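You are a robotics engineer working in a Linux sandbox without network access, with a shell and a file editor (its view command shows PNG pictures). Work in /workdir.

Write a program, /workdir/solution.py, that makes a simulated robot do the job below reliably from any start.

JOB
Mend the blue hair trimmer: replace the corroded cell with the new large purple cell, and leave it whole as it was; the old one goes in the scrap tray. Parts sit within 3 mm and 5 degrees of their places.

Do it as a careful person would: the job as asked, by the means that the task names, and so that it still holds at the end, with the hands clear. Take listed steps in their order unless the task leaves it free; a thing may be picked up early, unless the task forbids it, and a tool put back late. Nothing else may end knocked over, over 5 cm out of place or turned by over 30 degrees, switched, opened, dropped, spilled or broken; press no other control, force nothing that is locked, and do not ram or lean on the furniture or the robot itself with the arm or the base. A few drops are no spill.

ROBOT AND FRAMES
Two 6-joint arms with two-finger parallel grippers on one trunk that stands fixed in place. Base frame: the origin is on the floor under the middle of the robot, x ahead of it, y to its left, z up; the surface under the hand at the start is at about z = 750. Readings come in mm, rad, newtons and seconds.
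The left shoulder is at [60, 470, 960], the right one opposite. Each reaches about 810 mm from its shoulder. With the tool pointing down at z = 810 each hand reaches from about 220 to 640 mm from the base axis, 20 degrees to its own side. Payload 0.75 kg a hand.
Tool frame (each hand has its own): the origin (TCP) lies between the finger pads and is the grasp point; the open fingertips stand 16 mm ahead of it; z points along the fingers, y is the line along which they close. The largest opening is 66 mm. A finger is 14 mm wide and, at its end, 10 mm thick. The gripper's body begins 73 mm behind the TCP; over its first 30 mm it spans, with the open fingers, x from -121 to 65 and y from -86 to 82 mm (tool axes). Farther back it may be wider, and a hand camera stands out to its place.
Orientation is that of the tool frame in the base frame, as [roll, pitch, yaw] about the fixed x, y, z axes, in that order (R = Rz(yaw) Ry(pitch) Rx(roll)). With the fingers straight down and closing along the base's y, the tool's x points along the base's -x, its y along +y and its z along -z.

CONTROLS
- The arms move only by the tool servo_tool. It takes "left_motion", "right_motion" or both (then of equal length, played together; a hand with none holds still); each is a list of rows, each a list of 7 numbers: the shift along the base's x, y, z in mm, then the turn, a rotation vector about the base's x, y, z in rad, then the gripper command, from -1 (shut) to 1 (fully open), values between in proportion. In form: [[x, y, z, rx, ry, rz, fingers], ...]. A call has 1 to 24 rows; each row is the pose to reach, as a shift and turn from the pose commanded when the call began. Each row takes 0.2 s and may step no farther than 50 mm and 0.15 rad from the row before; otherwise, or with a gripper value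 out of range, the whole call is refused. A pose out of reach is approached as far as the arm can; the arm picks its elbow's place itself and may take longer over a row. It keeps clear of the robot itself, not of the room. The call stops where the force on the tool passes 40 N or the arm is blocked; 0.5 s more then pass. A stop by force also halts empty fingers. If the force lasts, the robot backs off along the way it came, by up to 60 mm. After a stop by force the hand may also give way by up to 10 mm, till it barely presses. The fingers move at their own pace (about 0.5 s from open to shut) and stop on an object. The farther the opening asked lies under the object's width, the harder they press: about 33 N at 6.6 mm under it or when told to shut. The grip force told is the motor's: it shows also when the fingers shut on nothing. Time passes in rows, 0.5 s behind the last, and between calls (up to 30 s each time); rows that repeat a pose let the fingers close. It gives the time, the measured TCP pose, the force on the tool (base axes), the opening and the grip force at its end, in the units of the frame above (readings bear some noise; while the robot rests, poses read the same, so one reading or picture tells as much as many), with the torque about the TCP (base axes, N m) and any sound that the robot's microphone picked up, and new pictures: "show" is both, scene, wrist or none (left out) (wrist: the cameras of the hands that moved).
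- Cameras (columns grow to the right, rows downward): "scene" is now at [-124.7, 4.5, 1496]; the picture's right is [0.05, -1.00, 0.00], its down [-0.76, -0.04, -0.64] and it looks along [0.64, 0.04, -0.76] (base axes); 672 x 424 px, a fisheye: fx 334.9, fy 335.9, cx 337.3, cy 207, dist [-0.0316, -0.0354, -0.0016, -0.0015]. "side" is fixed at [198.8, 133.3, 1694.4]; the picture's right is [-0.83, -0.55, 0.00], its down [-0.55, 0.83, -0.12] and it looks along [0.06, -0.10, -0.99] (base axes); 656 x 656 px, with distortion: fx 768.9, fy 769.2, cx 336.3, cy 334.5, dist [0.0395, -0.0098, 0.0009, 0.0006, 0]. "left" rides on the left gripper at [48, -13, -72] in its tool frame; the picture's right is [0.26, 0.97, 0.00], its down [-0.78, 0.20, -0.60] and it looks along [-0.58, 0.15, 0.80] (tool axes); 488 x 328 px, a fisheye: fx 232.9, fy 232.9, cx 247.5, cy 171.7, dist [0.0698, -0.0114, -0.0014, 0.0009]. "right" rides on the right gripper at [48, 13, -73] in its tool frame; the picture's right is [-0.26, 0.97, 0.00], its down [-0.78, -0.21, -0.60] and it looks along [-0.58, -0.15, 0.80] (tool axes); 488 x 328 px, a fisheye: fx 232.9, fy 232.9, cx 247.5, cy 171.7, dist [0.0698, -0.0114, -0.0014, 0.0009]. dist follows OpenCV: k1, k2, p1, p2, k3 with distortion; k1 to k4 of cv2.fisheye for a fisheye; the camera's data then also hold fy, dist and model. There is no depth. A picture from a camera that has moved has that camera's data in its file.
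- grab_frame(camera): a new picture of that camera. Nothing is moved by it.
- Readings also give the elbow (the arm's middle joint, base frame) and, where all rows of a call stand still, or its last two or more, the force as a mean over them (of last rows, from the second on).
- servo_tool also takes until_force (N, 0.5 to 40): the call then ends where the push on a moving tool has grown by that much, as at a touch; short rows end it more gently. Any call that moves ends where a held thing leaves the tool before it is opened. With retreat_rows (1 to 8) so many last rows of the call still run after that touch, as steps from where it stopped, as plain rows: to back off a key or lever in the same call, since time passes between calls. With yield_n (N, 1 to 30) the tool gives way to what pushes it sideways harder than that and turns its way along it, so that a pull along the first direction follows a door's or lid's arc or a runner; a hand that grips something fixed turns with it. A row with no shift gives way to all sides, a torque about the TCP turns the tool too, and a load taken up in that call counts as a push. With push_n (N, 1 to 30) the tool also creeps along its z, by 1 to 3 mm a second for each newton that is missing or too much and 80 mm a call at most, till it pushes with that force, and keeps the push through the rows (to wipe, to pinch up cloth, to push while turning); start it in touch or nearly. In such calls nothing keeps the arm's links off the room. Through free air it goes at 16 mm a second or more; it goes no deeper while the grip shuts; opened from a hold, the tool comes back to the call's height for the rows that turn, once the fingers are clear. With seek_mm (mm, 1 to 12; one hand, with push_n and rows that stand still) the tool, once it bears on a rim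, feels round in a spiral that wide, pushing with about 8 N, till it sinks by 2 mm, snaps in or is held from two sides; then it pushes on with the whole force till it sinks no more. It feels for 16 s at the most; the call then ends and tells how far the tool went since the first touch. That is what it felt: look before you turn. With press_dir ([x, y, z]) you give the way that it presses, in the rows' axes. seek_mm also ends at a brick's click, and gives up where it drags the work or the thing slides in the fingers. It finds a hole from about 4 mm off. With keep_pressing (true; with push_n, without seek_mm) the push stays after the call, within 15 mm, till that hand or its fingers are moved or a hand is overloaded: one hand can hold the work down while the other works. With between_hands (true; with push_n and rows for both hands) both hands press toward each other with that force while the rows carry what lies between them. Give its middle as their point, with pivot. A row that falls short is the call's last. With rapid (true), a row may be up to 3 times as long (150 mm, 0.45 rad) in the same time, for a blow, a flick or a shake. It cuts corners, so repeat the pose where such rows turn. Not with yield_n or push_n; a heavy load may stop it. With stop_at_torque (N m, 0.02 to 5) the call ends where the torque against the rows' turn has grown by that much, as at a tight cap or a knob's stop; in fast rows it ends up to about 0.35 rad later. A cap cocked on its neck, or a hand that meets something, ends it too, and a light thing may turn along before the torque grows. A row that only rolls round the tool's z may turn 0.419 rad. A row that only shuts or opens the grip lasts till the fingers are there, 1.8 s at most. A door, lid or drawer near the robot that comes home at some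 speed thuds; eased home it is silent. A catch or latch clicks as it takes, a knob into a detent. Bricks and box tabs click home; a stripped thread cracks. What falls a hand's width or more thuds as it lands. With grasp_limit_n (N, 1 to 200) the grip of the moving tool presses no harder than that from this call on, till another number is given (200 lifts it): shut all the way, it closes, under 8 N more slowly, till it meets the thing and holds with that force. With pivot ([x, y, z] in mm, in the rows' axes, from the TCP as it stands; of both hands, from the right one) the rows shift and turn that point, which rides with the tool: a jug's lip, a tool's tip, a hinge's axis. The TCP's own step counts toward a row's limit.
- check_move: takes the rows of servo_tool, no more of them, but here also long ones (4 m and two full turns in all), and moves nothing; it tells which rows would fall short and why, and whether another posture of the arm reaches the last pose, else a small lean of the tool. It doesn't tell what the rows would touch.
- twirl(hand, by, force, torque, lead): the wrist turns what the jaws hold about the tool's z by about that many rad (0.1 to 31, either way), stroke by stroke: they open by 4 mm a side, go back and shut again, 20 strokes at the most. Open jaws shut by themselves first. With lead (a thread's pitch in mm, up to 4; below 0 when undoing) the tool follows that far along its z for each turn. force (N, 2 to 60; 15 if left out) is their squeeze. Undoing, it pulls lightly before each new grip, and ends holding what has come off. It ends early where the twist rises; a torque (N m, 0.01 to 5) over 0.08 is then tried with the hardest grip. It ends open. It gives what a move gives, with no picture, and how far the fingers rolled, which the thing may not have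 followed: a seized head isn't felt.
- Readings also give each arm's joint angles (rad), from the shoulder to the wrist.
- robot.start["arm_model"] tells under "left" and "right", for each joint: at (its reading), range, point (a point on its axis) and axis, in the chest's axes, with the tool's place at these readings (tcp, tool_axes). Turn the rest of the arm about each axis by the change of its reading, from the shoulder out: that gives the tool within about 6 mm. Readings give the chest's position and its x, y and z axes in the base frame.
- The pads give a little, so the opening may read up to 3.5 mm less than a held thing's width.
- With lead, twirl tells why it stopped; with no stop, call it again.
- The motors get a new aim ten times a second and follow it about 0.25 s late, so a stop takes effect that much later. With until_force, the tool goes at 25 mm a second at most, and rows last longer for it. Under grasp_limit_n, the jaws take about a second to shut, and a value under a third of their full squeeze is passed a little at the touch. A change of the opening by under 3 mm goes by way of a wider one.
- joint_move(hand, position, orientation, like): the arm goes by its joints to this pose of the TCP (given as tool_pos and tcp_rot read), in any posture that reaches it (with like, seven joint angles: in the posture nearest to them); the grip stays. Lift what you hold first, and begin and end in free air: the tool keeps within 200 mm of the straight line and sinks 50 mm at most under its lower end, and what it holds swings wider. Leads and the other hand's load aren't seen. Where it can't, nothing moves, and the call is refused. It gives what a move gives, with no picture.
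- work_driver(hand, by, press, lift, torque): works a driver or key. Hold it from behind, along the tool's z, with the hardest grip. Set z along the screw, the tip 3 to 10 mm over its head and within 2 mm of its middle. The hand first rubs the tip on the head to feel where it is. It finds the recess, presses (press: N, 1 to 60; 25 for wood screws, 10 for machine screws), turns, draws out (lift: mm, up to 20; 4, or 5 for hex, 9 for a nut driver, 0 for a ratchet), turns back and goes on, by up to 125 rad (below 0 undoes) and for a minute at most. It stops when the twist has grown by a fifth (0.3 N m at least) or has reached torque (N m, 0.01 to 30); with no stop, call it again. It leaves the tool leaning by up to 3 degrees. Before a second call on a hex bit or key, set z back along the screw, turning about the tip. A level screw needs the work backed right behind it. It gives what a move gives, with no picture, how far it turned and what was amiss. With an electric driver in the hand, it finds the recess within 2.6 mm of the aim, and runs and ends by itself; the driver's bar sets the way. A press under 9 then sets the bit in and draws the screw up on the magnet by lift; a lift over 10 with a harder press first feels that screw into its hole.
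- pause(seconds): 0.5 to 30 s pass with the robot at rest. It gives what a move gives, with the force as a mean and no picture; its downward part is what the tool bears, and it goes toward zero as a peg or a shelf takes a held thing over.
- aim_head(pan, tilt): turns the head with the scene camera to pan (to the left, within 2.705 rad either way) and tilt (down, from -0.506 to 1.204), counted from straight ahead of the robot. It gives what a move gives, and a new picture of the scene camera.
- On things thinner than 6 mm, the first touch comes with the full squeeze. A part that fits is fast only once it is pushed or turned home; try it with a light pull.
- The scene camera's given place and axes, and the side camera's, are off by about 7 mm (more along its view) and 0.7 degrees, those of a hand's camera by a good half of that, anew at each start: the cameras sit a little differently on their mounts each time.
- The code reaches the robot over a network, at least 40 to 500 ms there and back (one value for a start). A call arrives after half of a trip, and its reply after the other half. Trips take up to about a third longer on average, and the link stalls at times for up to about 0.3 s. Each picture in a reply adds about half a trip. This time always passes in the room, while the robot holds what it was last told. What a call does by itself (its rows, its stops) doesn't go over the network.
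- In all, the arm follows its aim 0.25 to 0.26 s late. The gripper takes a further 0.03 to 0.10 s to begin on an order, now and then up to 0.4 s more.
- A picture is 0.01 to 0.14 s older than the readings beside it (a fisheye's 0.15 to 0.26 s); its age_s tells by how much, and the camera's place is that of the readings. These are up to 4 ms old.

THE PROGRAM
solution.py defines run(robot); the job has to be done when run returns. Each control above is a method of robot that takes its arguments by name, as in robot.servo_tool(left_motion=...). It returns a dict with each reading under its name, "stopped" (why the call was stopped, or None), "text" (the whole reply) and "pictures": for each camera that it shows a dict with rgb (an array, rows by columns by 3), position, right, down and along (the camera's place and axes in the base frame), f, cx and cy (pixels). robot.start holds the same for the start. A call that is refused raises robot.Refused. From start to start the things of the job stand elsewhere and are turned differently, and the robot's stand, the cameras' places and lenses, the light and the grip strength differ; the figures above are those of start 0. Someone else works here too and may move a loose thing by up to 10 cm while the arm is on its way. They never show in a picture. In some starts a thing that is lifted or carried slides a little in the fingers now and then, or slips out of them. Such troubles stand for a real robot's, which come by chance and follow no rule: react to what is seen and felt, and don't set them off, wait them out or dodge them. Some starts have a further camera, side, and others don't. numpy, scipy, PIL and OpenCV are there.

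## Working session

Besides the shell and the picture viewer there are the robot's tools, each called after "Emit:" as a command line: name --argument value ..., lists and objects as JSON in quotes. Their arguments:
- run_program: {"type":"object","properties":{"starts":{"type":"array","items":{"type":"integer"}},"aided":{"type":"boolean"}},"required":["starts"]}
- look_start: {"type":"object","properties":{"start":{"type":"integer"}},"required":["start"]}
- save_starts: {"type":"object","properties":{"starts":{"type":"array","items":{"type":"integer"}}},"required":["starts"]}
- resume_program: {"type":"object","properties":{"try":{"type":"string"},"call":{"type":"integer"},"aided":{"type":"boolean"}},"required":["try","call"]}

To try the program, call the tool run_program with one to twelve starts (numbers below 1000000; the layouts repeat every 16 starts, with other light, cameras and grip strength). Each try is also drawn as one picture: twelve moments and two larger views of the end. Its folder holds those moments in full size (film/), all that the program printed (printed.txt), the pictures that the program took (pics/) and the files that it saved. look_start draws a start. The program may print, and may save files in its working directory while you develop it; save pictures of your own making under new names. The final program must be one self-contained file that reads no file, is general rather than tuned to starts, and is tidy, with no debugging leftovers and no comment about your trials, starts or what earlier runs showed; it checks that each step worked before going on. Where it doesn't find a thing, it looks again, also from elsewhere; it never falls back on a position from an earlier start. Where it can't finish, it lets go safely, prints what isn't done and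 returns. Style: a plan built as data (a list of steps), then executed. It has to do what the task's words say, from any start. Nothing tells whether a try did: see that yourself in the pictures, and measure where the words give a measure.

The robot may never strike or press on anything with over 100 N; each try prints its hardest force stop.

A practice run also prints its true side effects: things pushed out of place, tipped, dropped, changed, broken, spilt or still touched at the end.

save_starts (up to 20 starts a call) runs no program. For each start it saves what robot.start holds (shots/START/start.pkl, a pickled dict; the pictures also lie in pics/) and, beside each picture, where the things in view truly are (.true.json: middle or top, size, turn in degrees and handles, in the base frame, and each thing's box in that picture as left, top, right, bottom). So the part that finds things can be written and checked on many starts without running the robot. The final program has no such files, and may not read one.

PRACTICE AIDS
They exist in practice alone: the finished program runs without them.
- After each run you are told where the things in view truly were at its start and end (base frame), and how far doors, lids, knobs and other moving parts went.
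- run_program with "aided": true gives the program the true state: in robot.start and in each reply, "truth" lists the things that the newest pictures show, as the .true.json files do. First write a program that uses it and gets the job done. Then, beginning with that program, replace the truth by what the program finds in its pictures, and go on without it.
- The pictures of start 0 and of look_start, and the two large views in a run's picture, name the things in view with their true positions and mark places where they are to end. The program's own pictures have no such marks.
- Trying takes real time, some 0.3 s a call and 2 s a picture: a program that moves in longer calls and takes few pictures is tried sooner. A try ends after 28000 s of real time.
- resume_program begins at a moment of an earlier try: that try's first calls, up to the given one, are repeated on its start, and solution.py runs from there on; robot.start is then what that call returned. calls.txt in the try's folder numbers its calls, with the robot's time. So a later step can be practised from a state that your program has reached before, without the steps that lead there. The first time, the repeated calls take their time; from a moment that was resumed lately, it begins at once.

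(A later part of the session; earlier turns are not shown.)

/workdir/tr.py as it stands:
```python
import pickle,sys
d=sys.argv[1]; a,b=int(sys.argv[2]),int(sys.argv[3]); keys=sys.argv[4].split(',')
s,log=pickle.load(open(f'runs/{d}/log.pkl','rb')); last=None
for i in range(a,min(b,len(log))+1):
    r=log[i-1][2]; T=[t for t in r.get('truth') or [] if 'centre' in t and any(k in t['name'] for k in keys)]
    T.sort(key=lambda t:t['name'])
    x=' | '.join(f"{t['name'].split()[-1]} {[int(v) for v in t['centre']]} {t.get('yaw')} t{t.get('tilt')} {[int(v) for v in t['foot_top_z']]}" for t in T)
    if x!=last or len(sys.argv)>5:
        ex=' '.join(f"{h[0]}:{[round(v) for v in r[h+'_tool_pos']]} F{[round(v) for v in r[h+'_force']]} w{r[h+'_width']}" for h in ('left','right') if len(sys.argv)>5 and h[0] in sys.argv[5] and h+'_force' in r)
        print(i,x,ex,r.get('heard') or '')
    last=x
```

Emit:
run_program --starts '[1,15,7,10]' --aided true

```text
start 1: the program ran to its end; ended at 895 s after 493 calls; force stops 9, the hardest at 67 N; side effects: none; picture: runs/033_start1/film.png
truly, at the start (base frame, mm): large trimmer shell middle [475.0, 71.0, 764.0], turned -90.0 degrees; large purple cell middle [374.0, 96.0, 759.0], turned 171.0 degrees; blue trimmer cover middle [475.0, 54.0, 769.0], turned -90.0 degrees; scrap tray top [380.0, -185.0, 754.0], turned -90.0 degrees; new parts tray middle [375.0, 220.0, 756.0], turned -90.0 degrees; scrap tray middle [380.0, -185.0, 762.0], turned -90.0 degrees; cell charger plug middle [625.0, 327.0, 806.0], turned 0.0 degrees; cell charger cord middle [634.0, 235.0, 757.0]; battery cell middle [605.0, -80.0, 759.0], turned 180.0 degrees; charger button middle [658.0, 120.0, 775.0], slid to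 -0.0 (shut 0.0, open 1.0); flux brush middle [568.0, -253.0, 754.0], turned -92.0 degrees; battery cell middle [605.0, -38.0, 759.0], turned 180.0 degrees; spare cell tray middle [605.0, -40.0, 754.0], turned 90.0 degrees; battery cell middle [605.0, 4.0, 759.0], turned 180.0 degrees; brass wool pot middle [634.0, -168.0, 766.0], turned 90.0 degrees; cell charger middle [670.0, 90.0, 768.0], turned -90.0 degrees
truly, at the end (base frame, mm): large trimmer shell middle [451.0, 31.0, 764.0], turned -101.0 degrees; large trimmer motor middle [457.0, 63.0, 763.0], turned -101.0 degrees; switch board middle [451.0, 28.0, 764.0], turned -101.0 degrees; large purple cell middle [374.0, 100.0, 759.0], turned 171.0 degrees; blue trimmer cover middle [527.0, 274.0, 760.0], turned -111.0 degrees; corroded cell middle [441.0, -20.0, 763.0], turned -101.0 degrees; scrap tray top [380.0, -185.0, 754.0], turned -90.0 degrees; cell charger plug middle [625.0, 327.0, 806.0], turned 0.0 degrees; cell charger cord middle [634.0, 235.0, 757.0]; new parts tray middle [375.0, 220.0, 756.0], turned -90.0 degrees; charger button middle [658.0, 120.0, 775.0], slid to -0.0 (shut 0.0, open 1.0); cell charger spring contact middle [687.0, 112.0, 780.0], slid to -0.6 (shut -1.0, open 2.0); scrap tray middle [380.0, -185.0, 762.0], turned -90.0 degrees; cell charger middle [670.0, 90.0, 768.0], turned -90.0 degrees; stubby screwdriver middle [568.0, -410.0, 766.0], turned 95.0 degrees; microfibre cloth middle [857.0, 252.0, 753.0]
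truly, parts that move: charger button slides from 0 (shut) to 1 (open) mm: -0 at the start, -0 to -0 on the way, -0 at the end; contact cleaner nozzle slides from 0 (shut) to 3 (open) mm: -0 at the start, -0 to -0 on the way, -0 at the end; cell charger spring contact slides from -1 (shut) to 2 (open) mm: -0.6 at the start, -0.6 to -0.6 on the way, -0.6 at the end; soldering iron button slides from 0 (shut) to 1 (open) mm: -0 at the start, -0 to -0 on the way, -0 at the end; combination pliers handle turns from 0 (shut) to 28 (open) degrees: 0 at the start, 0 to 0 on the way, 0 at the end
Trouble: the fingers don't get round the cover
Done 0 calls 58 [502, -117, 760] y-93.0 t0 seated False
Done 1 calls 34 [500, -155, 760] y-95.0 t0 seated False
Trouble: the cover can't be carried there
Done 2 calls 55 [512, -235, 760] y-94.0 t0 seated False
Done 3 calls 40 [333, -19, 760] y-80.0 t0 seated False
Done 4 calls 43 [354, -34, 760] y-100.0 t0 seated False
Trouble: stopped in row 4 (left hand): the force on the tool passed its limit at 67 N (the readings are from a
Trouble: stopped in row 18 (left hand): the force on the tool passed its limit at 55 N (the readings are from 
Trouble: stopped in row 18 (left hand): the force on the tool passed its limit at 56 N (the readings are from 
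Trouble: stopped in row 18 (left hand): the force on the tool passed its limit at 40 N (the readings are from 
Trouble: stopped in row 18 (left hand): the force on the tool passed its limit at 46 N (the readings are from 
Trouble: stopped in row 18 (left hand): the force on the tool passed its limit at 57 N (the readings are from 
Trouble: stopped in row 18 (left hand): the force on the tool passed its limit at 56 N (the readings are from 
Trouble: stopped in row 18 (left hand): the force on the tool passed its limit at 53 N (the readings are from 
Trouble: stopped in row 18 (left hand): the force on the tool passed its limit at 46 N (the readings are from 
Not done 5 calls 46 [527, 274, 760] y-111.0 t180 seated False
END calls 493 t 895.0 real 1004 cpu 104

start 15: the program ran to its end; ended at 1212 s after 696 calls; force stops 3, the hardest at 49 N; side effects: tr body is still touched; tr motor is still touched; picture: runs/033_start15/film.png
truly, at the start (base frame, mm): large trimmer shell middle [400.0, 100.0, 764.0], turned -38.0 degrees; large purple cell middle [281.0, 388.0, 759.0], turned 149.0 degrees; blue trimmer cover middle [414.0, 89.0, 769.0], turned -38.0 degrees; scrap tray top [308.0, -48.0, 754.0], turned -179.0 degrees; scrap tray middle [308.0, -48.0, 762.0], turned -179.0 degrees; new parts tray middle [325.0, 270.0, 756.0], turned -90.0 degrees; battery cell middle [555.0, -30.0, 759.0], turned 180.0 degrees; battery cell middle [555.0, 12.0, 759.0], turned 180.0 degrees; spare cell tray middle [555.0, 10.0, 754.0], turned 90.0 degrees; cell charger plug middle [575.0, 377.0, 806.0], turned 0.0 degrees; battery cell middle [555.0, 54.0, 759.0], turned 180.0 degrees; brass wool pot middle [584.0, -118.0, 766.0], turned 90.0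 degrees; cell charger cord middle [584.0, 285.0, 757.0]; flux brush middle [518.0, -203.0, 754.0], turned -92.0 degrees; charger button middle [608.0, 170.0, 775.0], slid to -0.0 (shut 0.0, open 1.0); flux tin lid middle [584.0, -198.0, 768.0], turned 90.0 degrees
truly, at the end (base frame, mm): large trimmer shell middle [481.0, -8.0, 764.0], turned -111.0 degrees; large trimmer motor middle [492.0, 22.0, 763.0], turned -111.0 degrees; switch board middle [479.0, -11.0, 765.0], turned -111.0 degrees; large purple cell middle [281.0, 388.0, 759.0], turned 149.0 degrees; blue trimmer cover middle [506.0, 9.0, 771.0], turned -104.0 degrees; corroded cell middle [461.0, -57.0, 763.0], turned -111.0 degrees; scrap tray top [308.0, -48.0, 754.0], turned -179.0 degrees; battery cell middle [569.0, 50.0, 759.0], turned 172.0 degrees; battery cell middle [564.0, 8.0, 759.0], turned 172.0 degrees; spare cell tray middle [564.0, 6.0, 754.0], turned 82.0 degrees; battery cell middle [559.0, -33.0, 759.0], turned 172.0 degrees; cell charger middle [620.0, 140.0, 768.0], turned -90.0 degrees; charger button middle [608.0, 170.0, 775.0], slid to -0.0 (shut 0.0, open 1.0); brass wool pot middle [584.0, -118.0, 766.0], turned 90.0 degrees; cell tester middle [675.0, 15.0, 764.0], turned -90.0 degrees; cell charger spring contact middle [637.0, 162.0, 780.0], slid to -0.6 (shut -1.0, open 2.0)
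truly, parts that move: charger button slides from 0 (shut) to 1 (open) mm: -0 at the start, -0 to -0 on the way, -0 at the end; contact cleaner nozzle slides from 0 (shut) to 3 (open) mm: -0 at the start, -0 to -0 on the way, -0 at the end; cell charger spring contact slides from -1 (shut) to 2 (open) mm: -0.6 at the start, -0.6 to -0.6 on the way, -0.6 at the end; cell tester spring contact slides from -1 (shut) to 2 (open) mm: -0.6 at the start, -0.6 to -0.6 on the way, -0.6 at the end; soldering iron button slides from 0 (shut) to 1 (open) mm: -0 at the start, -0 to -0 on the way, -0 at the end
Done 0 calls 44 [443, -235, 760] y-81.0 t0 seated False
Trouble: stopped in row 14 (left hand): the held thing left the tool; the commanded pose is now the measured o
Trouble: the fingers don't get round the cover x2
Trouble: stopped in row 5 (left hand): the force on the tool passed its limit at 49 N (the readings are from a
Trouble: stopped in row 5 (left hand): the force on the tool passed its limit at 40 N (the readings are from a
Trouble: the fingers don't get round the cover
Done 1 calls 153 [334, 131, 760] y-120.0 t0 seated False
Trouble: the fingers don't get round the cover
Trouble: stopped in row 2 (right hand): the force on the tool passed its limit at 40 N (the readings are from 
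Trouble: the fingers don't get round the cover
Done 2 calls 95 [303, -200, 760] y-79.0 t0 seated False
Done 3 calls 41 [336, 113, 760] y-83.0 t0 seated False
Trouble: the cover lies elsewhere
Trouble: the fingers don't get round the cover x2
Trouble: the cover lies elsewhere
Trouble: the fingers don't get round the cover
Trouble: the cover lies elsewhere x2
Trouble: the cover isn't where it was
Trouble: the fingers don't get round the cover
Not done 4 calls 176 [506, 9, 771] y-104.0 t42 seated False
END calls 696 t 1212.4 real 1396 cpu 171

start 7: the program ran to its end; ended at 1455 s after 762 calls; force stops 8, the hardest at 47 N; side effects: none; picture: runs/033_start7/film.png
truly, at the start (base frame, mm): large trimmer shell middle [357.0, 77.0, 764.0], turned -127.0 degrees; large purple cell middle [329.0, 199.0, 759.0], turned 11.0 degrees; blue trimmer cover middle [347.0, 63.0, 769.0], turned -127.0 degrees; scrap tray top [330.0, -135.0, 754.0], turned -90.0 degrees; scrap tray middle [330.0, -135.0, 762.0], turned -90.0 degrees; battery cell middle [555.0, -30.0, 759.0], turned 180.0 degrees; cell charger plug middle [575.0, 377.0, 806.0], turned 0.0 degrees; battery cell middle [555.0, 12.0, 759.0], turned 180.0 degrees; flux brush middle [518.0, -203.0, 754.0], turned -92.0 degrees; spare cell tray middle [555.0, 10.0, 754.0], turned 90.0 degrees; battery cell middle [555.0, 54.0, 759.0], turned 180.0 degrees; brass wool pot middle [584.0, -118.0, 766.0], turned 90.0 degrees; new parts tray middle [325.0, 270.0, 756.0], turned -90.0 degrees; flux tin lid middle [584.0, -198.0, 768.0], turned 90.0 degrees; flux tin middle [584.0, -198.0, 761.0], turned 90.0 degrees; cell charger cord middle [584.0, 285.0, 757.0]
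truly, at the end (base frame, mm): large trimmer shell middle [367.0, 81.0, 764.0], turned -105.0 degrees; large trimmer motor middle [376.0, 112.0, 763.0], turned -105.0 degrees; switch board middle [366.0, 78.0, 764.0], turned -105.0 degrees; large purple cell middle [329.0, 199.0, 759.0], turned 11.0 degrees; blue trimmer cover middle [443.0, 270.0, 760.0], turned -115.0 degrees; corroded cell middle [354.0, 30.0, 763.0], turned -106.0 degrees; scrap tray top [330.0, -135.0, 754.0], turned -90.0 degrees; cell charger plug middle [575.0, 377.0, 806.0], turned 0.0 degrees; cell charger cord middle [584.0, 285.0, 757.0]; new parts tray middle [325.0, 270.0, 756.0], turned -90.0 degrees; charger button middle [608.0, 170.0, 775.0], slid to -0.0 (shut 0.0, open 1.0); cell charger middle [620.0, 140.0, 768.0], turned -90.0 degrees; stubby screwdriver middle [518.0, -360.0, 766.0], turned 95.0 degrees; contact cleaner nozzle middle [584.0, -466.0, 964.0], slid to -0.0 (shut 0.0, open 3.0); contact cleaner can middle [584.0, -458.0, 853.0], turned 90.0 degrees; battery cell middle [555.0, 54.0, 759.0], turned 180.0 degrees
truly, parts that move: contact cleaner nozzle slides from 0 (shut) to 3 (open) mm: -0 at the start, -0 to -0 on the way, -0 at the end; charger button slides from 0 (shut) to 1 (open) mm: -0 at the start, -0 to -0 on the way, -0 at the end; cell charger spring contact slides from -1 (shut) to 2 (open) mm: -0.6 at the start, -0.6 to -0.6 on the way, -0.6 at the end; soldering iron button slides from 0 (shut) to 1 (open) mm: -0 at the start, -0 to -0 on the way, -0 at the end; cell tester spring contact slides from -1 (shut) to 2 (open) mm: -0.6 at the start, -0.6 to -0.6 on the way, -0.6 at the end; combination pliers handle turns from 0 (shut) to 28 (open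) degrees: 0 at the start, 0 to 0 on the way, 0 at the end
Trouble: the fingers don't get round the cover x4
Done 0 calls 125 [451, -203, 760] y-88.0 t0 seated False
Done 1 calls 41 [440, 30, 760] y-112.0 t0 seated False
Trouble: drill the cover can't be carried there
Done 2 calls 44 [471, 246, 760] y63.0 t0 seated False
Trouble: the cover has slipped out of the fingers
Trouble: stopped in row 1 (left hand): the held thing left the tool; the commanded pose is now the measured on
Done 3 calls 81 [486, 259, 760] y37.0 t0 seated False
Done 4 calls 39 [450, -189, 760] y-103.0 t0 seated False
Done 5 calls 45 [470, -231, 760] y-96.0 t0 seated False
Done 6 calls 41 [462, 60, 760] y-102.0 t0 seated False
Trouble: stopped in row 12 (left hand): the held thing left the tool; the commanded pose is now the measured o
Trouble: stopped in row 4 (left hand): the force on the tool passed its limit at 43 N (the readings are from a
Trouble: stopped in row 4 (left hand): the force on the tool passed its limit at 45 N (the readings are from a
Trouble: stopped in row 4 (left hand): the force on the tool passed its limit at 44 N (the readings are from a
Trouble: stopped in row 4 (left hand): the force on the tool passed its limit at 47 N (the readings are from a
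Trouble: stopped in row 4 (left hand): the force on the tool passed its limit at 46 N (the readings are from a
Trouble: stopped in row 4 (left hand): the force on the tool passed its limit at 43 N (the readings are from a
Trouble: stopped in row 4 (left hand): the force on the tool passed its limit at 45 N (the readings are from a
Trouble: stopped in row 4 (left hand): the force on the tool passed its limit at 44 N (the readings are from a
Not done 7 calls 98 [443, 270, 760] y-115.0 t180 seated False
END calls 762 t 1455.0 real 1677 cpu 225

start 10: the program ran to its end; ended at 360 s after 203 calls; force stops 0; side effects: none; picture: runs/033_start10/film.png
truly, at the start (base frame, mm): large trimmer shell middle [396.0, -44.0, 764.0], turned -129.0 degrees; large purple cell middle [278.0, 6.0, 759.0], turned -82.0 degrees; blue trimmer cover middle [385.0, -58.0, 769.0], turned -129.0 degrees; scrap tray top [330.0, -235.0, 754.0], turned -90.0 degrees; new parts tray middle [325.0, 170.0, 756.0], turned -90.0 degrees; scrap tray middle [330.0, -235.0, 762.0], turned -90.0 degrees; battery cell middle [555.0, -46.0, 759.0], turned 180.0 degrees; flux brush middle [518.0, -303.0, 754.0], turned -92.0 degrees; charger button middle [608.0, 70.0, 775.0], slid to -0.0 (shut 0.0, open 1.0); battery cell middle [555.0, -88.0, 759.0], turned 180.0 degrees; battery cell middle [555.0, -130.0, 759.0], turned 180.0 degrees; spare cell tray middle [555.0, -90.0, 754.0], turned 90.0 degrees; brass wool pot middle [584.0, -218.0, 766.0], turned 90.0 degrees; flux tin lid middle [584.0, -298.0, 768.0], turned 90.0 degrees; cell charger cord middle [584.0, 185.0, 757.0]; cell charger middle [620.0, 40.0, 768.0], turned -90.0 degrees
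truly, at the end (base frame, mm): large trimmer shell middle [348.0, 1.0, 764.0], turned -100.0 degrees; large purple cell middle [259.0, 4.0, 759.0], turned -84.0 degrees; blue trimmer cover middle [334.0, 25.0, 771.0], turned -105.0 degrees; corroded cell middle [338.0, -50.0, 763.0], turned -100.0 degrees; scrap tray top [330.0, -235.0, 754.0], turned -90.0 degrees; new parts tray middle [325.0, 170.0, 756.0], turned -90.0 degrees; battery cell middle [555.0, -46.0, 759.0], turned 180.0 degrees; scrap tray middle [330.0, -235.0, 762.0], turned -90.0 degrees; battery cell middle [555.0, -88.0, 759.0], turned 180.0 degrees; spare cell tray middle [555.0, -90.0, 754.0], turned 90.0 degrees; charger button middle [608.0, 70.0, 775.0], slid to -0.0 (shut 0.0, open 1.0); battery cell middle [555.0, -130.0, 759.0], turned 180.0 degrees; cell charger cord middle [584.0, 185.0, 757.0]; cell charger middle [620.0, 40.0, 768.0], turned -90.0 degrees; cell charger spring contact middle [637.0, 62.0, 780.0], slid to -0.6 (shut -1.0, open 2.0); stubby screwdriver middle [518.0, -460.0, 766.0], turned 95.0 degrees
truly, parts that move: charger button slides from 0 (shut) to 1 (open) mm: -0 at the start, -0 to -0 on the way, -0 at the end; contact cleaner nozzle slides from 0 (shut) to 3 (open) mm: -0 at the start, -0 to -0 on the way, -0 at the end; cell charger spring contact slides from -1 (shut) to 2 (open) mm: -0.6 at the start, -0.6 to -0.6 on the way, -0.6 at the end; soldering iron button slides from 0 (shut) to 1 (open) mm: -0 at the start, -0 to -0 on the way, -0 at the end
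Trouble: the left arm fell short x3
Trouble: the fingers don't get round the cover
Trouble: the left arm fell short x4
Trouble: the fingers don't get round the cover
Not done 0 calls 86 [334, 25, 771] y-105.0 t46 seated False
END calls 203 t 359.5 real 426 cpu 39
```

```bash
cd /workdir && g(){ grep -E "DROP|STUDY|plan|Trouble|Done|Not done|at grasp|gripped|reach|dragged" runs/$1/out.txt | sed -n "/^DROP $2/,/one $3/p" | sed 's/ axis/ ax/; s/Trouble: /T:/; s/ (the readings.*//' | cut -c1-175; }; g 033_start10 0 0; echo; g 033_start1 5 5 | head -12; echo;  g 033_start7 7 7 | head -20; echo; g 033_start7 0 0
```

```text
DROP 0 [117] off [-18.2  -8.1] -> [331, 26, 771] y-105.0 t46 shell [348, 1, 764] y-100.0 t0
[129] STUDY True [335.8   4.8 785. ] rpy [  49.6    0.4 -108.6] true [331, 26, 771] y-105.0 t46
[129] plan l wide cost 7.8 at [12.  0. 16.] ax [  0.   0. -10.] roll -0.2 open 66.0 goal [475.1 176.4] -119
[135] !! t=220.0 ["left hand out of reach, approached as far as the arm can: row 1 (row 1: the arm would meet the robot's body; short by 4.0 mm and 0.0 rad)"]
T:the left arm fell short
[139] plan l wide cost 9.0 at [-12.   0.  16.] ax [-2.5  0.  -9.7] roll -0.2 open 66.0 goal [454.2 196.7] -99
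[142] !! t=235.6 ["left hand out of reach, approached as far as the arm can: row 2 (row 2: the arm would meet the robot's body; short by 7.0 mm and 0.0 rad)"]
T:the left arm fell short
[145] plan l wide cost 8.9 at [12.  0. 16.] ax [-2.5  0.  -9.7] roll -0.2 open 66.0 goal [473.6 157.1] -118
[148] !! t=250.4 ["left hand out of reach, approached as far as the arm can: row 2 (row 2: the arm would meet the robot's body; short by 13.0 mm and 0.0 rad)"]
T:the left arm fell short
[151] plan l wide cost 8.4 at [12.  0. 16.] ax [  0.   0. -10.] roll -0.2 open 66.0 goal [453.  197.4] -98
[164] at grasp l t=276.9 e=[5.7 5.1 8.1] [ 1.3 -1.8 -0.7] F=[-0.6 -1.   1. ] w=66.0 m=0.21
T:the fingers don't get round the cover
[168] plan l wide cost 9.2 at [-12.   0.  16.] ax [-2.5  0.  -9.7] roll -0.2 open 66.0 goal [472.5 197.7] -107
[171] !! t=292.7 ["left hand out of reach, approached as far as the arm can: row 2 (row 2: the arm would meet the robot's body; short by 3.0 mm and 0.0 rad)"]
T:the left arm fell short
[174] plan l wide cost 9.4 at [-12.   0.  16.] ax [-2.5  0.  -9.7] roll -0.2 open 66.0 goal [452.2 217.6] -97
[177] !! t=307.0 ["left hand out of reach, approached as far as the arm can: row 3 (row 3: the arm would meet the robot's body; short by 18.0 mm and 0.0 rad)"]
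T:the left arm fell short
[180] plan l wide cost 9.3 at [-12.   0.  16.] ax [-2.5  0.  -9.7] roll -0.2 open 66.0 goal [452.2 217.7] -97
[183] !! t=321.4 ["left hand out of reach, approached as far as the arm can: row 3 (row 3: the arm would meet the robot's body; short by 15.0 mm and 0.0 rad)"]
T:the left arm fell short
[187] plan l wide cost 9.3 at [-12.   0.  16.] ax [-2.5  0.  -9.7] roll -0.2 open 66.0 goal [452.2 217.7] -97
[190] !! t=337.1 ["left hand out of reach, approached as far as the arm can: row 3 (row 3: the arm would meet the robot's body; short by 19.0 mm and 0.0 rad)"]
T:the left arm fell short
[193] plan l wide cost 9.2 at [-12.   0.  16.] ax [-2.5  0.  -9.7] roll -0.2 open 66.0 goal [452.2 217.7] -97
[203] at grasp l t=359.5 e=[ 3.5 -8.1  9. ] [-0.3  2.2 -3.1] F=[1.1 0.1 1.6] w=65.5 m=0.19
T:the fingers don't get round the cover
Not done 0 calls 86 [334, 25, 771] y-105.0 t46 seated False

DROP 5 [447] off [ 54.6 -25.5] -> [527, 274, 760] y-111.0 t180 shell [451, 31, 764] y-101.0 t0
[458] STUDY True [524.7 287.1 756. ] rpy [ 172.8    0.6 -110.6] true [527, 274, 760] y-111.0 t180
[458] plan l over cost 26.8 at [-42.    0.   22.5] ax [5.2 0.  8.5] roll 0.2 open 66.0 goal [512.9 262. ] -101
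T:stopped in row 4 (left hand): the force on the tool passed its limit at 67 N
[464] plan l over cost 25.1 at [-42.    0.   22.5] ax [5.2 0.  8.5] roll 0 open 66.0 goal [492.  260.6] -100
T:stopped in row 18 (left hand): the force on the tool passed its limit at 55 N
[468] plan l over cost 25.1 at [-42.    0.   22.5] ax [5.2 0.  8.5] roll 0 open 66.0 goal [492.  260.6] -100
T:stopped in row 18 (left hand): the force on the tool passed its limit at 56 N
[472] plan l over cost 25.1 at [-42.    0.   22.5] ax [5.2 0.  8.5] roll 0 open 66.0 goal [492.  260.6] -100
T:stopped in row 18 (left hand): the force on the tool passed its limit at 40 N
[476] plan l over cost 25.1 at [-42.    0.   22.5] ax [5.2 0.  8.5] roll 0 open 66.0 goal [492.  260.6] -100
T:stopped in row 18 (left hand): the force on the tool passed its limit at 46 N

DROP 7 [664] off [-21.8  -1. ] -> [351, 90, 779] y-124.0 t25 shell [365, 84, 764] y-103.0 t0
[675] STUDY True [355.1  92.3 777.2] rpy [-177.4   15.6 -121.4] true [351, 90, 779] y-124.0 t25
[675] plan l over cost 21.4 at [-42.    0.   22.5] ax [5.2 0.  8.5] roll 0 open 66.0 goal [460.2 282.3] -111
[687] at grasp l t=1280.7 e=[-0.3 -0.2  0.7] [-0.3  0.1  0.2] F=[-0.1 -5.8 -3.4] w=66.0 m=0.55
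[688] gripped l t=1282.2 e=[0.  0.8 0.6] [-0.1  0.1  0.1] F=[ 0.5 -5.1  0.4] w=44.2 m=0.55
T:stopped in row 12 (left hand): the held thing left the tool; the commanded pose is now the measured one
[707] STUDY True [447.7 268.7 758.2] rpy [ 175.    -1.6 -113.7] true [443, 270, 760] y-115.0 t180
[707] plan l over cost 23.3 at [-42.    0.   22.5] ax [6.4 0.  7.6] roll 0 open 66.0 goal [436.3 244.1] 76
T:stopped in row 4 (left hand): the force on the tool passed its limit at 43 N
[717] plan l over cost 21.6 at [-42.    0.   22.5] ax [6.4 0.  7.6] roll 0 open 66.0 goal [456.4 243.9] 36
T:stopped in row 4 (left hand): the force on the tool passed its limit at 45 N
[724] plan l over cost 21.6 at [-42.    0.   22.5] ax [6.4 0.  7.6] roll 0 open 66.0 goal [456.4 243.9] 36
T:stopped in row 4 (left hand): the force on the tool passed its limit at 44 N
[731] plan l over cost 21.6 at [-42.    0.   22.5] ax [6.4 0.  7.6] roll 0 open 66.0 goal [456.3 244. ] 36
T:stopped in row 4 (left hand): the force on the tool passed its limit at 47 N
[738] plan l over cost 21.6 at [-42.    0.   22.5] ax [6.4 0.  7.6] roll 0 open 66.0 goal [456.3 244. ] 36
T:stopped in row 4 (left hand): the force on the tool passed its limit at 46 N
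[745] plan l over cost 21.6 at [-42.    0.   22.5] ax [6.4 0.  7.6] roll 0 open 66.0 goal [456.3 244. ] 36
T:stopped in row 4 (left hand): the force on the tool passed its limit at 43 N
[752] plan l over cost 22.8 at [-42.    0.   22.5] ax [6.4 0.  7.6] roll 0 open 66.0 goal [436.3 244. ] 76

DROP 0 [105] off [23.1 11. ] -> [403, -14, 760] y-138.0 t180 shell [355, 59, 764] y-109.0 t0
[120] STUDY True [415.5 -14.5 750.3] rpy [ 176.9    0.5 -135.7] true [403, -14, 760] y-138.0 t180
[120] plan r over cost 146.5 at [68.   0.  22.5] ax [-6.4  0.   7.6] roll 0.2 open 55 goal [ 428.3 -243.5] -96
[134] at grasp r t=225.1 e=[12.8  3.7 14.6] [ 2.5  0.2 -1.5] F=[ 0.  -0.2  2.6] w=54.6 m=0.11
T:the fingers don't get round the cover
[141] plan r over cost 91.4 at [68.   0.  22.5] ax [-6.4  0.   7.6] roll 0.2 open 55 goal [ 421.6 -253.1] -95
[152] at grasp r t=255.0 e=[ 6.5  3.6 15.5] [ 1.4 -1.9 -0.5] F=[ 0.1  0.3 -0.1] w=54.9 m=0.13
T:the fingers don't get round the cover
[159] plan r over cost 140.5 at [68.   0.  22.5] ax [-6.4  0.   7.6] roll 0.2 open 55 goal [ 440.7 -174. ] -87
[171] at grasp r t=286.2 e=[ 6.6  4.4 16.2] [ 0.9 -2.2 -0.2] F=[1.8 0.6 0. ] w=54.7 m=0.13
T:the fingers don't get round the cover
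[178] plan r over cost 154.1 at [68.   0.  22.5] ax [-6.4  0.   7.6] roll 0.2 open 55 goal [ 441.  -214.1] -96
[190] at grasp r t=318.3 e=[ 5.7  4.3 13. ] [ 1.6 -2.2 -0.4] F=[0.6 0.9 0.7] w=54.7 m=0.13
T:the fingers don't get round the cover
[197] plan r over cost 157.1 at [68.   0.  22.5] ax [-6.4  0.   7.6] roll 0.2 open 55 goal [ 440.9 -194.1] -87
[209] at grasp r t=350.5 e=[1.  3.9 4.7] [ 0.2 -0.2  0.8] F=[-0.1 -0.5 -0.3] w=55.0 m=0.13
[210] gripped r t=352.0 e=[1.9 3.9 5.3] [ 0.2 -0.4  0.8] F=[ 0.9  0.4 -1. ] w=41.6 m=0.13
[230] STUDY True [ 446.6 -205.9  759.8] rpy [ -1.7   2.5 -83.6] true [451, -203, 760] y-88.0 t0
Done 0 calls 125 [451, -203, 760] y-88.0 t0 seated False
```

```bash
cd /workdir && g(){ grep -E "DROP|STUDY|plan|Trouble|Done|Not done|at grasp|gripped|reach|dragged|held" runs/$1/out.txt | sed -n "/^DROP $2/,/one $3/p" | sed 's/ axis/ ax/; s/Trouble: /T:/; s/ (the readings.*//' | grep -v '!!' | cut -c1-150; }; g 033_start15 1 1 | head -32; echo; g 033_start15 4 4 | head -30; echo;  g 033_start7 3 3 | head -20
```

```text
DROP 1 [177] off [  4.4 -27.2] -> [408, -70, 768] y-92.0 t16 shell [435, -23, 764] y-77.0 t0
[189] STUDY True [404.9 -75.  768. ] rpy [-170.2    7.   -92.9] true [408, -70, 768] y-92.0 t16
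[189] plan l over cost 24.5 at [-42.    0.   22.5] ax [5.2 0.  8.5] roll 0 open 66.0 goal [302.4 119.8] -113
[202] at grasp l t=317.5 e=[ 0.5 -0.4 -0.1] [ 0.4 -0.2  0.3] F=[2.1 2.2 1. ] w=66.0 m=0.30
[203] gripped l t=318.9 e=[ 1.2 -1.5 -0.5] [ 0.4 -0.1  0.5] F=[1.4 2.1 0.7] w=44.5 m=0.30
[205] held l cover 0.98/88 d=[ 1.8  3.3 -1.4] [0.1 1.8 2.3] w=44.5
T:stopped in row 14 (left hand): the held thing left the tool; the commanded pose is now the measured one
[220] STUDY True [290.   95.1 759. ] rpy [-175.5    2.4 -101.1] true [297, 98, 760] y-100.0 t180
[220] plan l over cost 21.9 at [-42.    0.   22.5] ax [5.2 0.  8.5] roll 0 open 66.0 goal [311.6 111.2] -131
[231] at grasp l t=383.1 e=[-1.5 -1.   5.9] [-0.3 -0.1  0.2] F=[0.9 1.7 1.8] w=65.8 m=0.24
T:the fingers don't get round the cover
[236] plan r over cost 27.1 at [68.  -0.  22.5] ax [-5.2  0.   8.5] roll -0.2 open 66.0 goal [ 292.9 -190.8] -81
[246] at grasp r t=408.9 e=[ 6.5  4.7 10.9] [-0.4 -1.5 -0.7] F=[ 2.4 -0.7  0.1] w=66.3 m=0.25
T:the fingers don't get round the cover
[251] plan l over cost 49.7 at [-42.    0.   22.5] ax [5.2 0.  8.5] roll 0 open 66.0 goal [314.9 131.8] -111
T:stopped in row 5 (left hand): the force on the tool passed its limit at 49 N
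[263] plan l over cost 49.7 at [-42.    0.   22.5] ax [5.2 0.  8.5] roll 0 open 66.0 goal [313. 132.] -110
T:stopped in row 5 (left hand): the force on the tool passed its limit at 40 N
[280] plan l over cost 51.5 at [-42.    0.   22.5] ax [5.2 0.  8.5] roll 0 open 66.0 goal [331.7  89.6] -150
[291] at grasp l t=484.3 e=[ 2.6 -4.3  8.1] [ 0.8  0.4 -0.1] F=[-0.  -0.4 -1.1] w=65.9 m=0.32
T:the fingers don't get round the cover
[296] plan l over cost 50.6 at [-42.    0.   22.5] ax [5.2 0.  8.5] roll 0 open 66.0 goal [332.3 150.1] -119
[309] at grasp l t=512.1 e=[ 2.5 -0.7  4.5] [-0.5  0.9  0.1] F=[1.6 1.9 3.3] w=65.9 m=0.31
[310] gripped l t=513.5 e=[ 2.4 -0.9  4.6] [-0.6  0.8  0. ] F=[-0.3  0.  -0.4] w=44.0 m=0.30
[312] held l cover 0.91/79 d=[ 0.7 -0.3  4.8] [ 0.3 -0.3  1. ] w=44.0
[330] STUDY True [325.6 133.2 755.2] rpy [   2.3   -0.7 -120.8] true [334, 131, 760] y-120.0 t0
Done 1 calls 153 [334, 131, 760] y-120.0 t0 seated False

DROP 4 [520] off [-54.9 -14.3] -> [439, -3, 771] y-69.0 t46 shell [426, -26, 764] y-73.0 t0
[532] STUDY True [427.5  -0.7 774.3] rpy [-45.1   0.1 -70.3] true [439, -2, 771] y-69.0 t46
[532] plan r edge cost 20.7 at [-20.   -8.   19.2] ax [ 0. 10. -0.] roll 0 open 38 goal [ 429.  -209.3] -130
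T:the cover lies elsewhere
[554] plan l wide cost 14.0 at [-44.   0.  16.] ax [ 4.3 -0.  -9. ] roll 0.2 open 66.0 goal [298.  126.2] -95
[564] at grasp l t=980.9 e=[ 1.2 -8.8  9.4] [-0.2  0.8  0.9] F=[0.8 0.1 3.5] w=65.4 m=0.18
T:the fingers don't get round the cover
[569] plan l wide cost 45.7 at [-12.   0.  16.] ax [ 4.3 -0.  -9. ] roll 0.2 open 55 goal [309.9 118.1] -118
[581] at grasp l t=1009.7 e=[ 0.4 -9.1  7.3] [0.2 0.3 1.1] F=[-3.  -2.7  4.4] w=54.0 m=0.08
T:the fingers don't get round the cover
[588] plan r edge cost 62.5 at [-20.   -8.   19.2] ax [ 0. 10. -0.] roll 0 open 38 goal [ 411.  -224.6] -107
T:the cover lies elsewhere
[606] plan l wide cost 39.5 at [-44.   0.  16.] ax [ 4.3 -0.  -9. ] roll 0.2 open 55 goal [325.4 125.3] -89
[619] at grasp l t=1072.5 e=[ 0.7 -8.5  6.6] [-0.2  1.   0.7] F=[1.7 1.  3.5] w=54.6 m=0.10
T:the fingers don't get round the cover
[626] plan r edge cost 63.4 at [-20.   -8.   19.2] ax [ 0. 10. -0.] roll 0 open 38 goal [ 424.8 -214.9] -99
T:the cover lies elsewhere
[646] plan r edge cost 21.0 at [-20.   -8.   19.2] ax [ 0. 10. -0.] roll 0 open 38 goal [ 432.2 -223.4] -105
T:the cover lies elsewhere
[666] plan l edge cost 22.3 at [-20.   -8.   19.2] ax [ 2.5  9.7 -0. ] roll -0.2 open 38 goal [326.3 117.7] 134
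T:the cover isn't where it was
[683] STUDY True [488.4  23.7 772.8] rpy [-47.2  -1.  -99.2] true [491, 17, 771] y-100.0 t46
[683] plan l edge cost 20.0 at [-20.   -8.   19.2] ax [-2.5  9.7 -0. ] roll 0 open 38 goal [437.1 242.5] -79
[696] at grasp l t=1212.4 e=[6.5 1.  8. ] [ 0.7 -0.8 -0.7] F=[-0.3 -0.3  4.9] w=37.3 m=0.26
T:the fingers don't get round the cover
Not done 4 calls 176 [506, 9, 771] y-104.0 t42 seated False

DROP 3 [371] off [-39.   35.8] -> [408, 103, 771] y-89.0 t46 shell [363, 84, 764] y-103.0 t0
[384] STUDY True [414.9 107.8 768.2] rpy [-46.3  -0.1 -89.8] true [408, 103, 771] y-89.0 t46
[384] plan l edge cost 17.2 at [70.  -8.  19.2] ax [ 0. 10. -0.] roll 0 open 38 goal [460.9  64.8] -110
[398] at grasp l t=714.2 e=[-0.1  1.1 -0.1] [ 0.  -0.   0.1] F=[-0.1 -0.2 -2.5] w=37.2 m=0.43
[399] gripped l t=715.7 e=[-0.   1.6  0.9] [ 0.2 -0.1  0.3] F=[ 0.5  0.6 -0.8] w=14.7 m=0.43
[401] held l cover 0.80/56 d=[ 1.1  1.7 -1.3] [-2.7 -0.4 -0.3] w=14.7
T:the cover has slipped out of the fingers
T:stopped in row 1 (left hand): the held thing left the tool; the commanded pose is now the measured one
[414] STUDY True [476.2  18.3 754.6] rpy [-179.2    4.3  -99.3] true [479, 25, 760] y-104.0 t180
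[414] plan l over cost 27.1 at [-42.    0.   22.5] ax [5.2 0.  8.5] roll 0 open 55 goal [458.4 253.7] 41
[434] at grasp l t=785.1 e=[ 0.4 -1.3  1.6] [-0.2  0.1 -0.1] F=[2.2 3.3 9.7] w=55.1 m=0.21
[435] gripped l t=786.6 e=[ 0.7 -2.   1.3] [-0.3  0.   0.4] F=[ 0.4 -1.7 10.9] w=44.0 m=0.21
[437] held l cover 0.94/80 d=[1.5 0.4 0.8] [0.3 1.7 1.7] w=44.0
[452] STUDY True [485.  256.  759.7] rpy [-2.3 -2.4 40.2] true [486, 259, 760] y37.0 t0
Done 3 calls 81 [486, 259, 760] y37.0 t0 seated False
```

```bash
cd /workdir && grep -l -E "slipped|left the tool" runs/0[0-3]*_start*/printed.txt runs/0[0-3]*_start*/out.txt 2>/dev/null | grep -v -E "03[23]_" ; ls runs/031_start47; grep -n -i "trouble" runs/031_start47/printed.txt | head -4; cat src/e_shapes.py | sed -n 1,155p
```

```text
runs/027_start13/printed.txt
runs/030_start8/printed.txt
runs/030_start9/printed.txt
runs/031_start47/printed.txt
runs/018_start13/out.txt
runs/027_start13/out.txt
runs/030_start8/out.txt
runs/030_start9/out.txt
calls.txt
film
film.png
pics
printed.txt
solution.py
1:Trouble: the trimmer lies elsewhere
2:Trouble: the trimmer lies elsewhere
3:Trouble: stopped in row 4 (right hand): the held thing left the tool; the commanded pose is now the measured one
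4:Trouble: the cover lies elsewhere


# ---------------------------------------------------------------- shapes (mm)
# The trimmer's frame lies on the bench under its middle, x toward the tail; the cover shares it.
# A cell's frame is at its middle, with the white plus end toward -x.

DARKER = (-0.33, -0.33, -0.33)
BRIGHTER = (0.33, 0.33, 0.33)
LESS_RED = (-0.7, -0.3, 0.0)
MORE_RED = (0.7, 0.3, 0.0)
BLUER = (-0.9, 0.0, 0.55)
BODY_HALF_WIDTH = CubicSpline((-59.5, -30, 0, 30, 60, 90), (21.2, 22.57, 22.36, 22.25, 21.1, 19.2))
RIM_Z = 11.5
CELL_SEAT = pose((52.3, 0, 13))

# edges: what is fitted to a picture; hull: points round the thing; rest_z: its frame's height on the
# bench; body: (colour, from x, to x, half width, height) of the patch that it is sought by; mark: the
# like of a patch that tells its ends apart; doubt: how well a fit can tell its three shifts and three turns.
class Shape(namedtuple("Shape", "edges hull rest_z body mark doubt")):
    @property
    def colour(self):
        return self.body[0]

    @property
    def round(self):
        return self.colour in ("pink", "purple")

    @property
    def middle(self):
        return (self.hull.min(0) + self.hull.max(0)) / 2


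def body_outline(inset):
    corner, radius = np.linspace(math.pi / 2, 0, 7), 8 - inset
    x = np.r_[np.linspace(-59.5, 83.5, 14), 85.5 + radius * np.cos(corner)]
    return np.c_[x, BODY_HALF_WIDTH(x) - 8 + radius * np.r_[np.ones(14), np.sin(corner)]]


def nose_outline(inset):
    corner, radius = np.linspace(0, math.pi / 2, 7), 8.2 - inset
    x = np.r_[-82.3 - radius * np.cos(corner), -59.5]
    return np.c_[x, np.interp(x, (-88, -59.5), (19.3, 21.7)) - 8.2 + radius * np.r_[np.sin(corner), 1]]


def rounded(side_z, face_z):
    """(height, inset) pairs of a rounded edge between a side and the top or bottom face."""
    return [(side_z + (face_z - side_z) * math.sin(angle), abs(face_z - side_z) * (1 - math.cos(angle)))
            for angle in np.linspace(0, math.pi / 2, 6)]


def housing(outline, levels):
    half = np.array([(x, y, z) for z, inset in levels for x, y in outline(inset)])
    return np.vstack([half, half * (1, -1, 1)])


def patch(first, last, half_width, z, radius=0.5):
    """A closed clockwise line round a level rectangle with rounded corners."""
    angles = np.linspace(0, math.pi / 2, 6)
    x, y = (last - first) / 2 - radius * (1 - np.sin(angles)), half_width - radius * (1 - np.cos(angles))
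    x, y = np.r_[x, x[::-1], -x, -x[::-1], x[0]], np.r_[y, -y[::-1], -y, y[::-1], y[0]]
    return np.c_[x + (first + last) / 2, y, np.full(len(x), z)]


def cylinder(first, last, radius, z=0.0, flat=0.0):
    angles = np.linspace(0, 2 * math.pi, 33)
    y = radius * np.cos(angles) + flat * np.sign(np.cos(angles))
    return np.vstack([np.c_[np.full(33, x), y, z + radius * np.sin(angles)] for x in (first, last)])


def ring(x, radius, z, tint):
    points = cylinder(x, x, radius, z)[:33][::-1]
    return Seam(points, points - (x, 0, z), tint)


NOSE = housing(nose_outline, rounded(5, 0) + rounded(22.3, 26))
BUTTON = Seam(patch(-7.6, 12.8, 6.6, 29.2, 6.3), UP, MORE_RED)


def closed_trimmer():
    body = housing(body_outline, rounded(5, 0) + rounded(23, 27))
    edges = [Solid(body, LESS_RED, [Solid(NOSE + (1.5, 0, 0))]),
             Solid(NOSE, None, [Solid(body - (1.5, 0, 0))]),
             Seam([(-59.5, -17.5, 27), (-59.5, 17.5, 27)], UP, LESS_RED), BUTTON]
    x = np.linspace(-58, 84, 15)
    for side in (1, -1):
        line = np.c_[x, side * BODY_HALF_WIDTH(x), np.full(15, RIM_Z)]
        edges.append(Seam(line[::side], (0, side, 0), (-0.3, 0, 1.0)))
    return Shape(edges, np.vstack([body, NOSE]), BENCH_Z,
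                 ("blue", -59, 93, 20, 23), ("grey", -88, -63, 17), (0.3, 0.3, 0.5, 0.02, 0.008, 0.005))


def loose_cover():
    body = housing(body_outline, [(RIM_Z, 0)] + rounded(23, 27))
    return Shape([Solid(body, BLUER), BUTTON], body, BENCH_Z - 9.7,
                 ("blue", -59, 93, 20, 23), ("white", -6, 11, 5), (0.3, 0.3, 0.6, 0.03, 0.008, 0.005))


def open_trimmer(loaded):
    body = housing(body_outline, rounded(5, 0) + [(RIM_Z, -0.2)])
    nose = Solid(NOSE, None, [Solid(body - (1.5, 0, 0))])
    motor = Solid(cylinder(-47.5, -10.9, 10.6, 11.5, 3.8), BRIGHTER, [nose])
    cell = [Solid(cylinder(19.8, 84.7, 9.5, 13), (0.6, 0, 0.3))] if loaded else []
    contact = Solid(np.vstack([patch(14.6, 18.1, 7.1, z) for z in (8, 17.3)]), (1.0, -0.5, -0.5), [motor] + cell)
    side = np.c_[body_outline(1.8), np.full(21, RIM_Z)]
    edges = [nose, motor, contact,
             Solid(body, DARKER, [Solid(NOSE + (1.5, 0, 0)), motor] + cell),
             Seam(np.vstack([side, side[::-1] * (1, -1, 1)]), UP, DARKER, [motor, nose] + cell),
             Seam(patch(-7.9, 12.5, 14.3, 7.7), UP, (-0.5, 0, 1.0), [motor, contact] + cell),
             Seam(patch(-2.7, 7.3, 5, 15.2), UP, (0.6, 0.3, 0), [motor, contact])]
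    if loaded:
        edges += cell + [ring(34.1, 9.5, 13, (0.5, -1.5, 0.5))]
    else:
        edges += [Seam(patch(33.4, 44.1, 5.8, 1.5), UP, BRIGHTER, [motor, contact]),
                  Seam(patch(44.1, 71.5, 4.5, 1.5), UP, DARKER, [motor, contact])]
    return Shape(edges, np.vstack([body, NOSE]), BENCH_Z,
                 ("grey", -88, 92, 20, 12), ("blue", -8, 12, 13), (0.3, 0.3, 0.6, 0.04, 0.01, 0.005))


def loose_cell(colour):
    sleeve = Solid(cylinder(-17.4, 32.5, 8.9), (0.7, -1.5, 0.8), [Solid(cylinder(-31.6, -16.4, 8.9))])
    cap = Solid(cylinder(-31.6, -17.4, 8.9), None, [Solid(cylinder(-18.4, 32.5, 8.9))])
    return Shape([sleeve, cap, ring(-17.4, 8.9, 0, (0, -1, 0))], cylinder(-32.5, 32.5, 9), BENCH_Z + 9,
                 (colour, -17, 32, 7.5, 2), ("white", -31, -19, 7), (0.3, 0.3, 0.8, 3.0, 0.03, 0.008))


def scrap_tray():
    walls = np.vstack([patch(-58, 58, 46, z, 8) for z in (0, 24)])
    return Shape([Solid(walls, (0.7, -1.0, -0.2))], walls, BENCH_Z,
                 ("red", -56, 56, 44, 15), None, (2, 2, 15, 0.1, 0.1, 0.03))


CLOSED, LOADED, EMPTY, COVER = closed_trimmer(), open_trimmer(True), open_trimmer(False), loose_cover()


def level(shape, frame):
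    """Whether a shape at a pose is level and the right way up."""
    return abs(frame[2, 0]) < 0.1 and (shape.round or frame[2, 2] > 0.99)


def finger_edges(width):
    """The fingertips' outline as the hand's camera sees it, in the tool frame."""
    edges = []
    for side in (1, -1):
        line = np.array([(14.8, 16.3, -15), (8.9, 0.5, 17), (-1.5, 0.5, 15.8), (-19.9, 5.6, -35)])
        line = ((line + (0, width / 2, 0)) * (1, side, 1))[::-side]
        for start, end in zip(line, line[1:]):
            trim = 1.2 * unit(end - start)
            edges.append(Seam([start + trim, end - trim], (0.5, 0, -0.85), DARKER))
    return edges


def finger_solids(width):
    tip = np.array([(14.8, 16.3, -15), (8.9, 0.5, 17), (-1.5, 0.5, 15.8), (-19.9, 5.6, -35),
                    (-30, 8, -62), (20, 6, -35), (24, 40, -45), (20, 40, -70)])
    return [Solid((tip + (0, width / 2, 0)) * (1, side, 1)) for side in (1, -1)]
```

```bash
cd /workdir && for r in 018_start13 027_start13 030_start8 030_start9; do n=$(grep -m1 -E "left the tool|slipped" runs/$r/out.txt | grep -o -E '^\[[0-9]+\]' | tr -d '[]'); echo == $r $n; grep -B4 -m1 -E "left the tool|slipped" runs/$r/out.txt | cut -c1-150; [ -n "$n" ] && python tr.py $r $((n-1)) $((n+1)) shell,cover; done
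```

```text
== 018_start13 29
[24] settled r t=106.0 p=[390.  -74.3 780.6] e=[-0.6  2.7  2.1] [ 0.4 -0.1 -0.3] F=[0.7 3.9 8.3] T=0.14 w=26.5
[26] grip r t=108.1 p=[389.6 -74.5 781.4] e=[-1.   2.5  2.9] [ 0.3 -0.1  0.2] F=[-1.4  2.5  9.7] T=0.08 w=15.5
[28] pull r t=109.7 p=[389.3 -74.4 782.8] e=[-1.3  2.6  4.3] [ 0.1 -0.4  0.3] F=[ 5.1  5.5 -3.9] T=0.11 w=14.8
[28]  l t=109.7 p=[388.4   5.1 770.6] e=[3.4 3.3 2.1] [ 1.3 -1.7 -0.5] F=[ 5.1 -5.7 30.3] T=0.46 w=44.8
[29] pull r t=111.2 p=[387.3 -75.1 790. ] e=[-3.3  1.9 11.5] [ 0.4 -0.3  0.2] F=[-1.7 -1.4  0. ] T=0.14 w=0.0 stopped in row 2 (right hand): the held 
28 cover [381, -422, 760] -80.0 t0 [750, 769] | shell [387, -20, 764] -85.0 t1 [750, 779]  
== 027_start13 53
[42] pull 45.0 r t=74.2 e=[ 0.5  1.2 45. ] [ 0.4 -0.  -0. ] F=[-0.9  1.4 -2.6] w=44.9 m=0.48
[50] held r cover 0.91/158 d=[0.3 0.1 0.1] [-0.1 -0.3  0.5] w=44.9
[50] plan r cost 1.7 grasp [-14.1   0.   30.4] axis [-4.8  0.1 -8.7] roll 0.0 goal [ 510.  -121.1  740.3] -84
[52] held r cover 0.94/161 d=[-0.1 -0.2 -0.1] [-0.4  0.1  0.1] w=44.9
[53] !! t=94.6 ['stopped in row 5 (right hand): the held thing left the tool; the commanded pose is now the measured one']
52 cover [511, -140, 802] -85.0 t0 [792, 812] | shell [386, -25, 764] -86.0 t0 [750, 778]  
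53 cover [500, -136, 760] -97.0 t0 [750, 769] | shell [386, -25, 764] -86.0 t0 [750, 778]  
== 030_start8 140
[130] pull 24 r t=229.5 e=[ 4.6 -3.2  2. ] [-0.7 -1.7 -0.3] F=[-12.3   3.4 -14.2] w=45.3 m=0.31
[131] pull 45.0 r t=231.8 e=[ 0.4  1.1 42.9] [ 0.  -0.3  0.1] F=[-2.7  0.5 -3.2] w=45.1 m=0.30
[139] held r cover 0.97/175 d=[-2.4  0.3  3.6] [ 0.6 -0.1  0.2] w=45.1
[139] plan r cost 3.1 grasp [-11.6  -0.   26.9] axis [-4.8 -0.1 -8.8] roll 0.0 goal [ 419.6 -340.8  740.3] -110
[140] !! t=250.1 ['stopped in row 11 (right hand): the held thing left the tool; the commanded pose is now the measured one']
139 cover [394, 6, 819] -113.0 t0 [809, 829] | shell [394, 19, 764] -114.0 t0 [750, 778]  
140 cover [410, -95, 770] -125.0 t41 [747, 792] | shell [394, 19, 764] -114.0 t0 [750, 778]  
== 030_start9 261
[251] see r closed 0.99/183 at [381.4 -40.7 749.8] -100.9 d=[ 0.5  1.7 -0.2] [-0.2 -0.4 -0.5] err=[-1.6  5.6 -5.1] [-2.8 -5.6  5.9]
[255] see r closed 0.97/210 at [380.9 -40.1 750.4] -101.1 d=[0.1 0.7 0.4] [ 0.5 -0.2 -0.4] err=[-2.8  6.2 -5. ] [-2.7 -6.   5.9]
[259] at grasp r t=361.9 e=[-1.2  0.2  0.6] [ 0.1  0.2 -0. ] F=[-4.   2.8 -1.5] w=66.1 m=0.47
[260] gripped r t=363.3 e=[-1.  -0.1  0.6] [ 0.1  0.2 -0. ] F=[-3.   1.9  1. ] w=45.1 m=0.47
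[261] !! t=365.5 ['stopped in row 6 (right hand): the held thing left the tool; the commanded pose is now the measured one']
260 cover [375, -57, 770] -101.0 t0 [760, 779] | shell [378, -40, 764] -101.0 t0 [750, 778]  
261 cover [374, -57, 769] -101.0 t0 [760, 779] | shell [377, -40, 764] -100.0 t0 [750, 778]  
```

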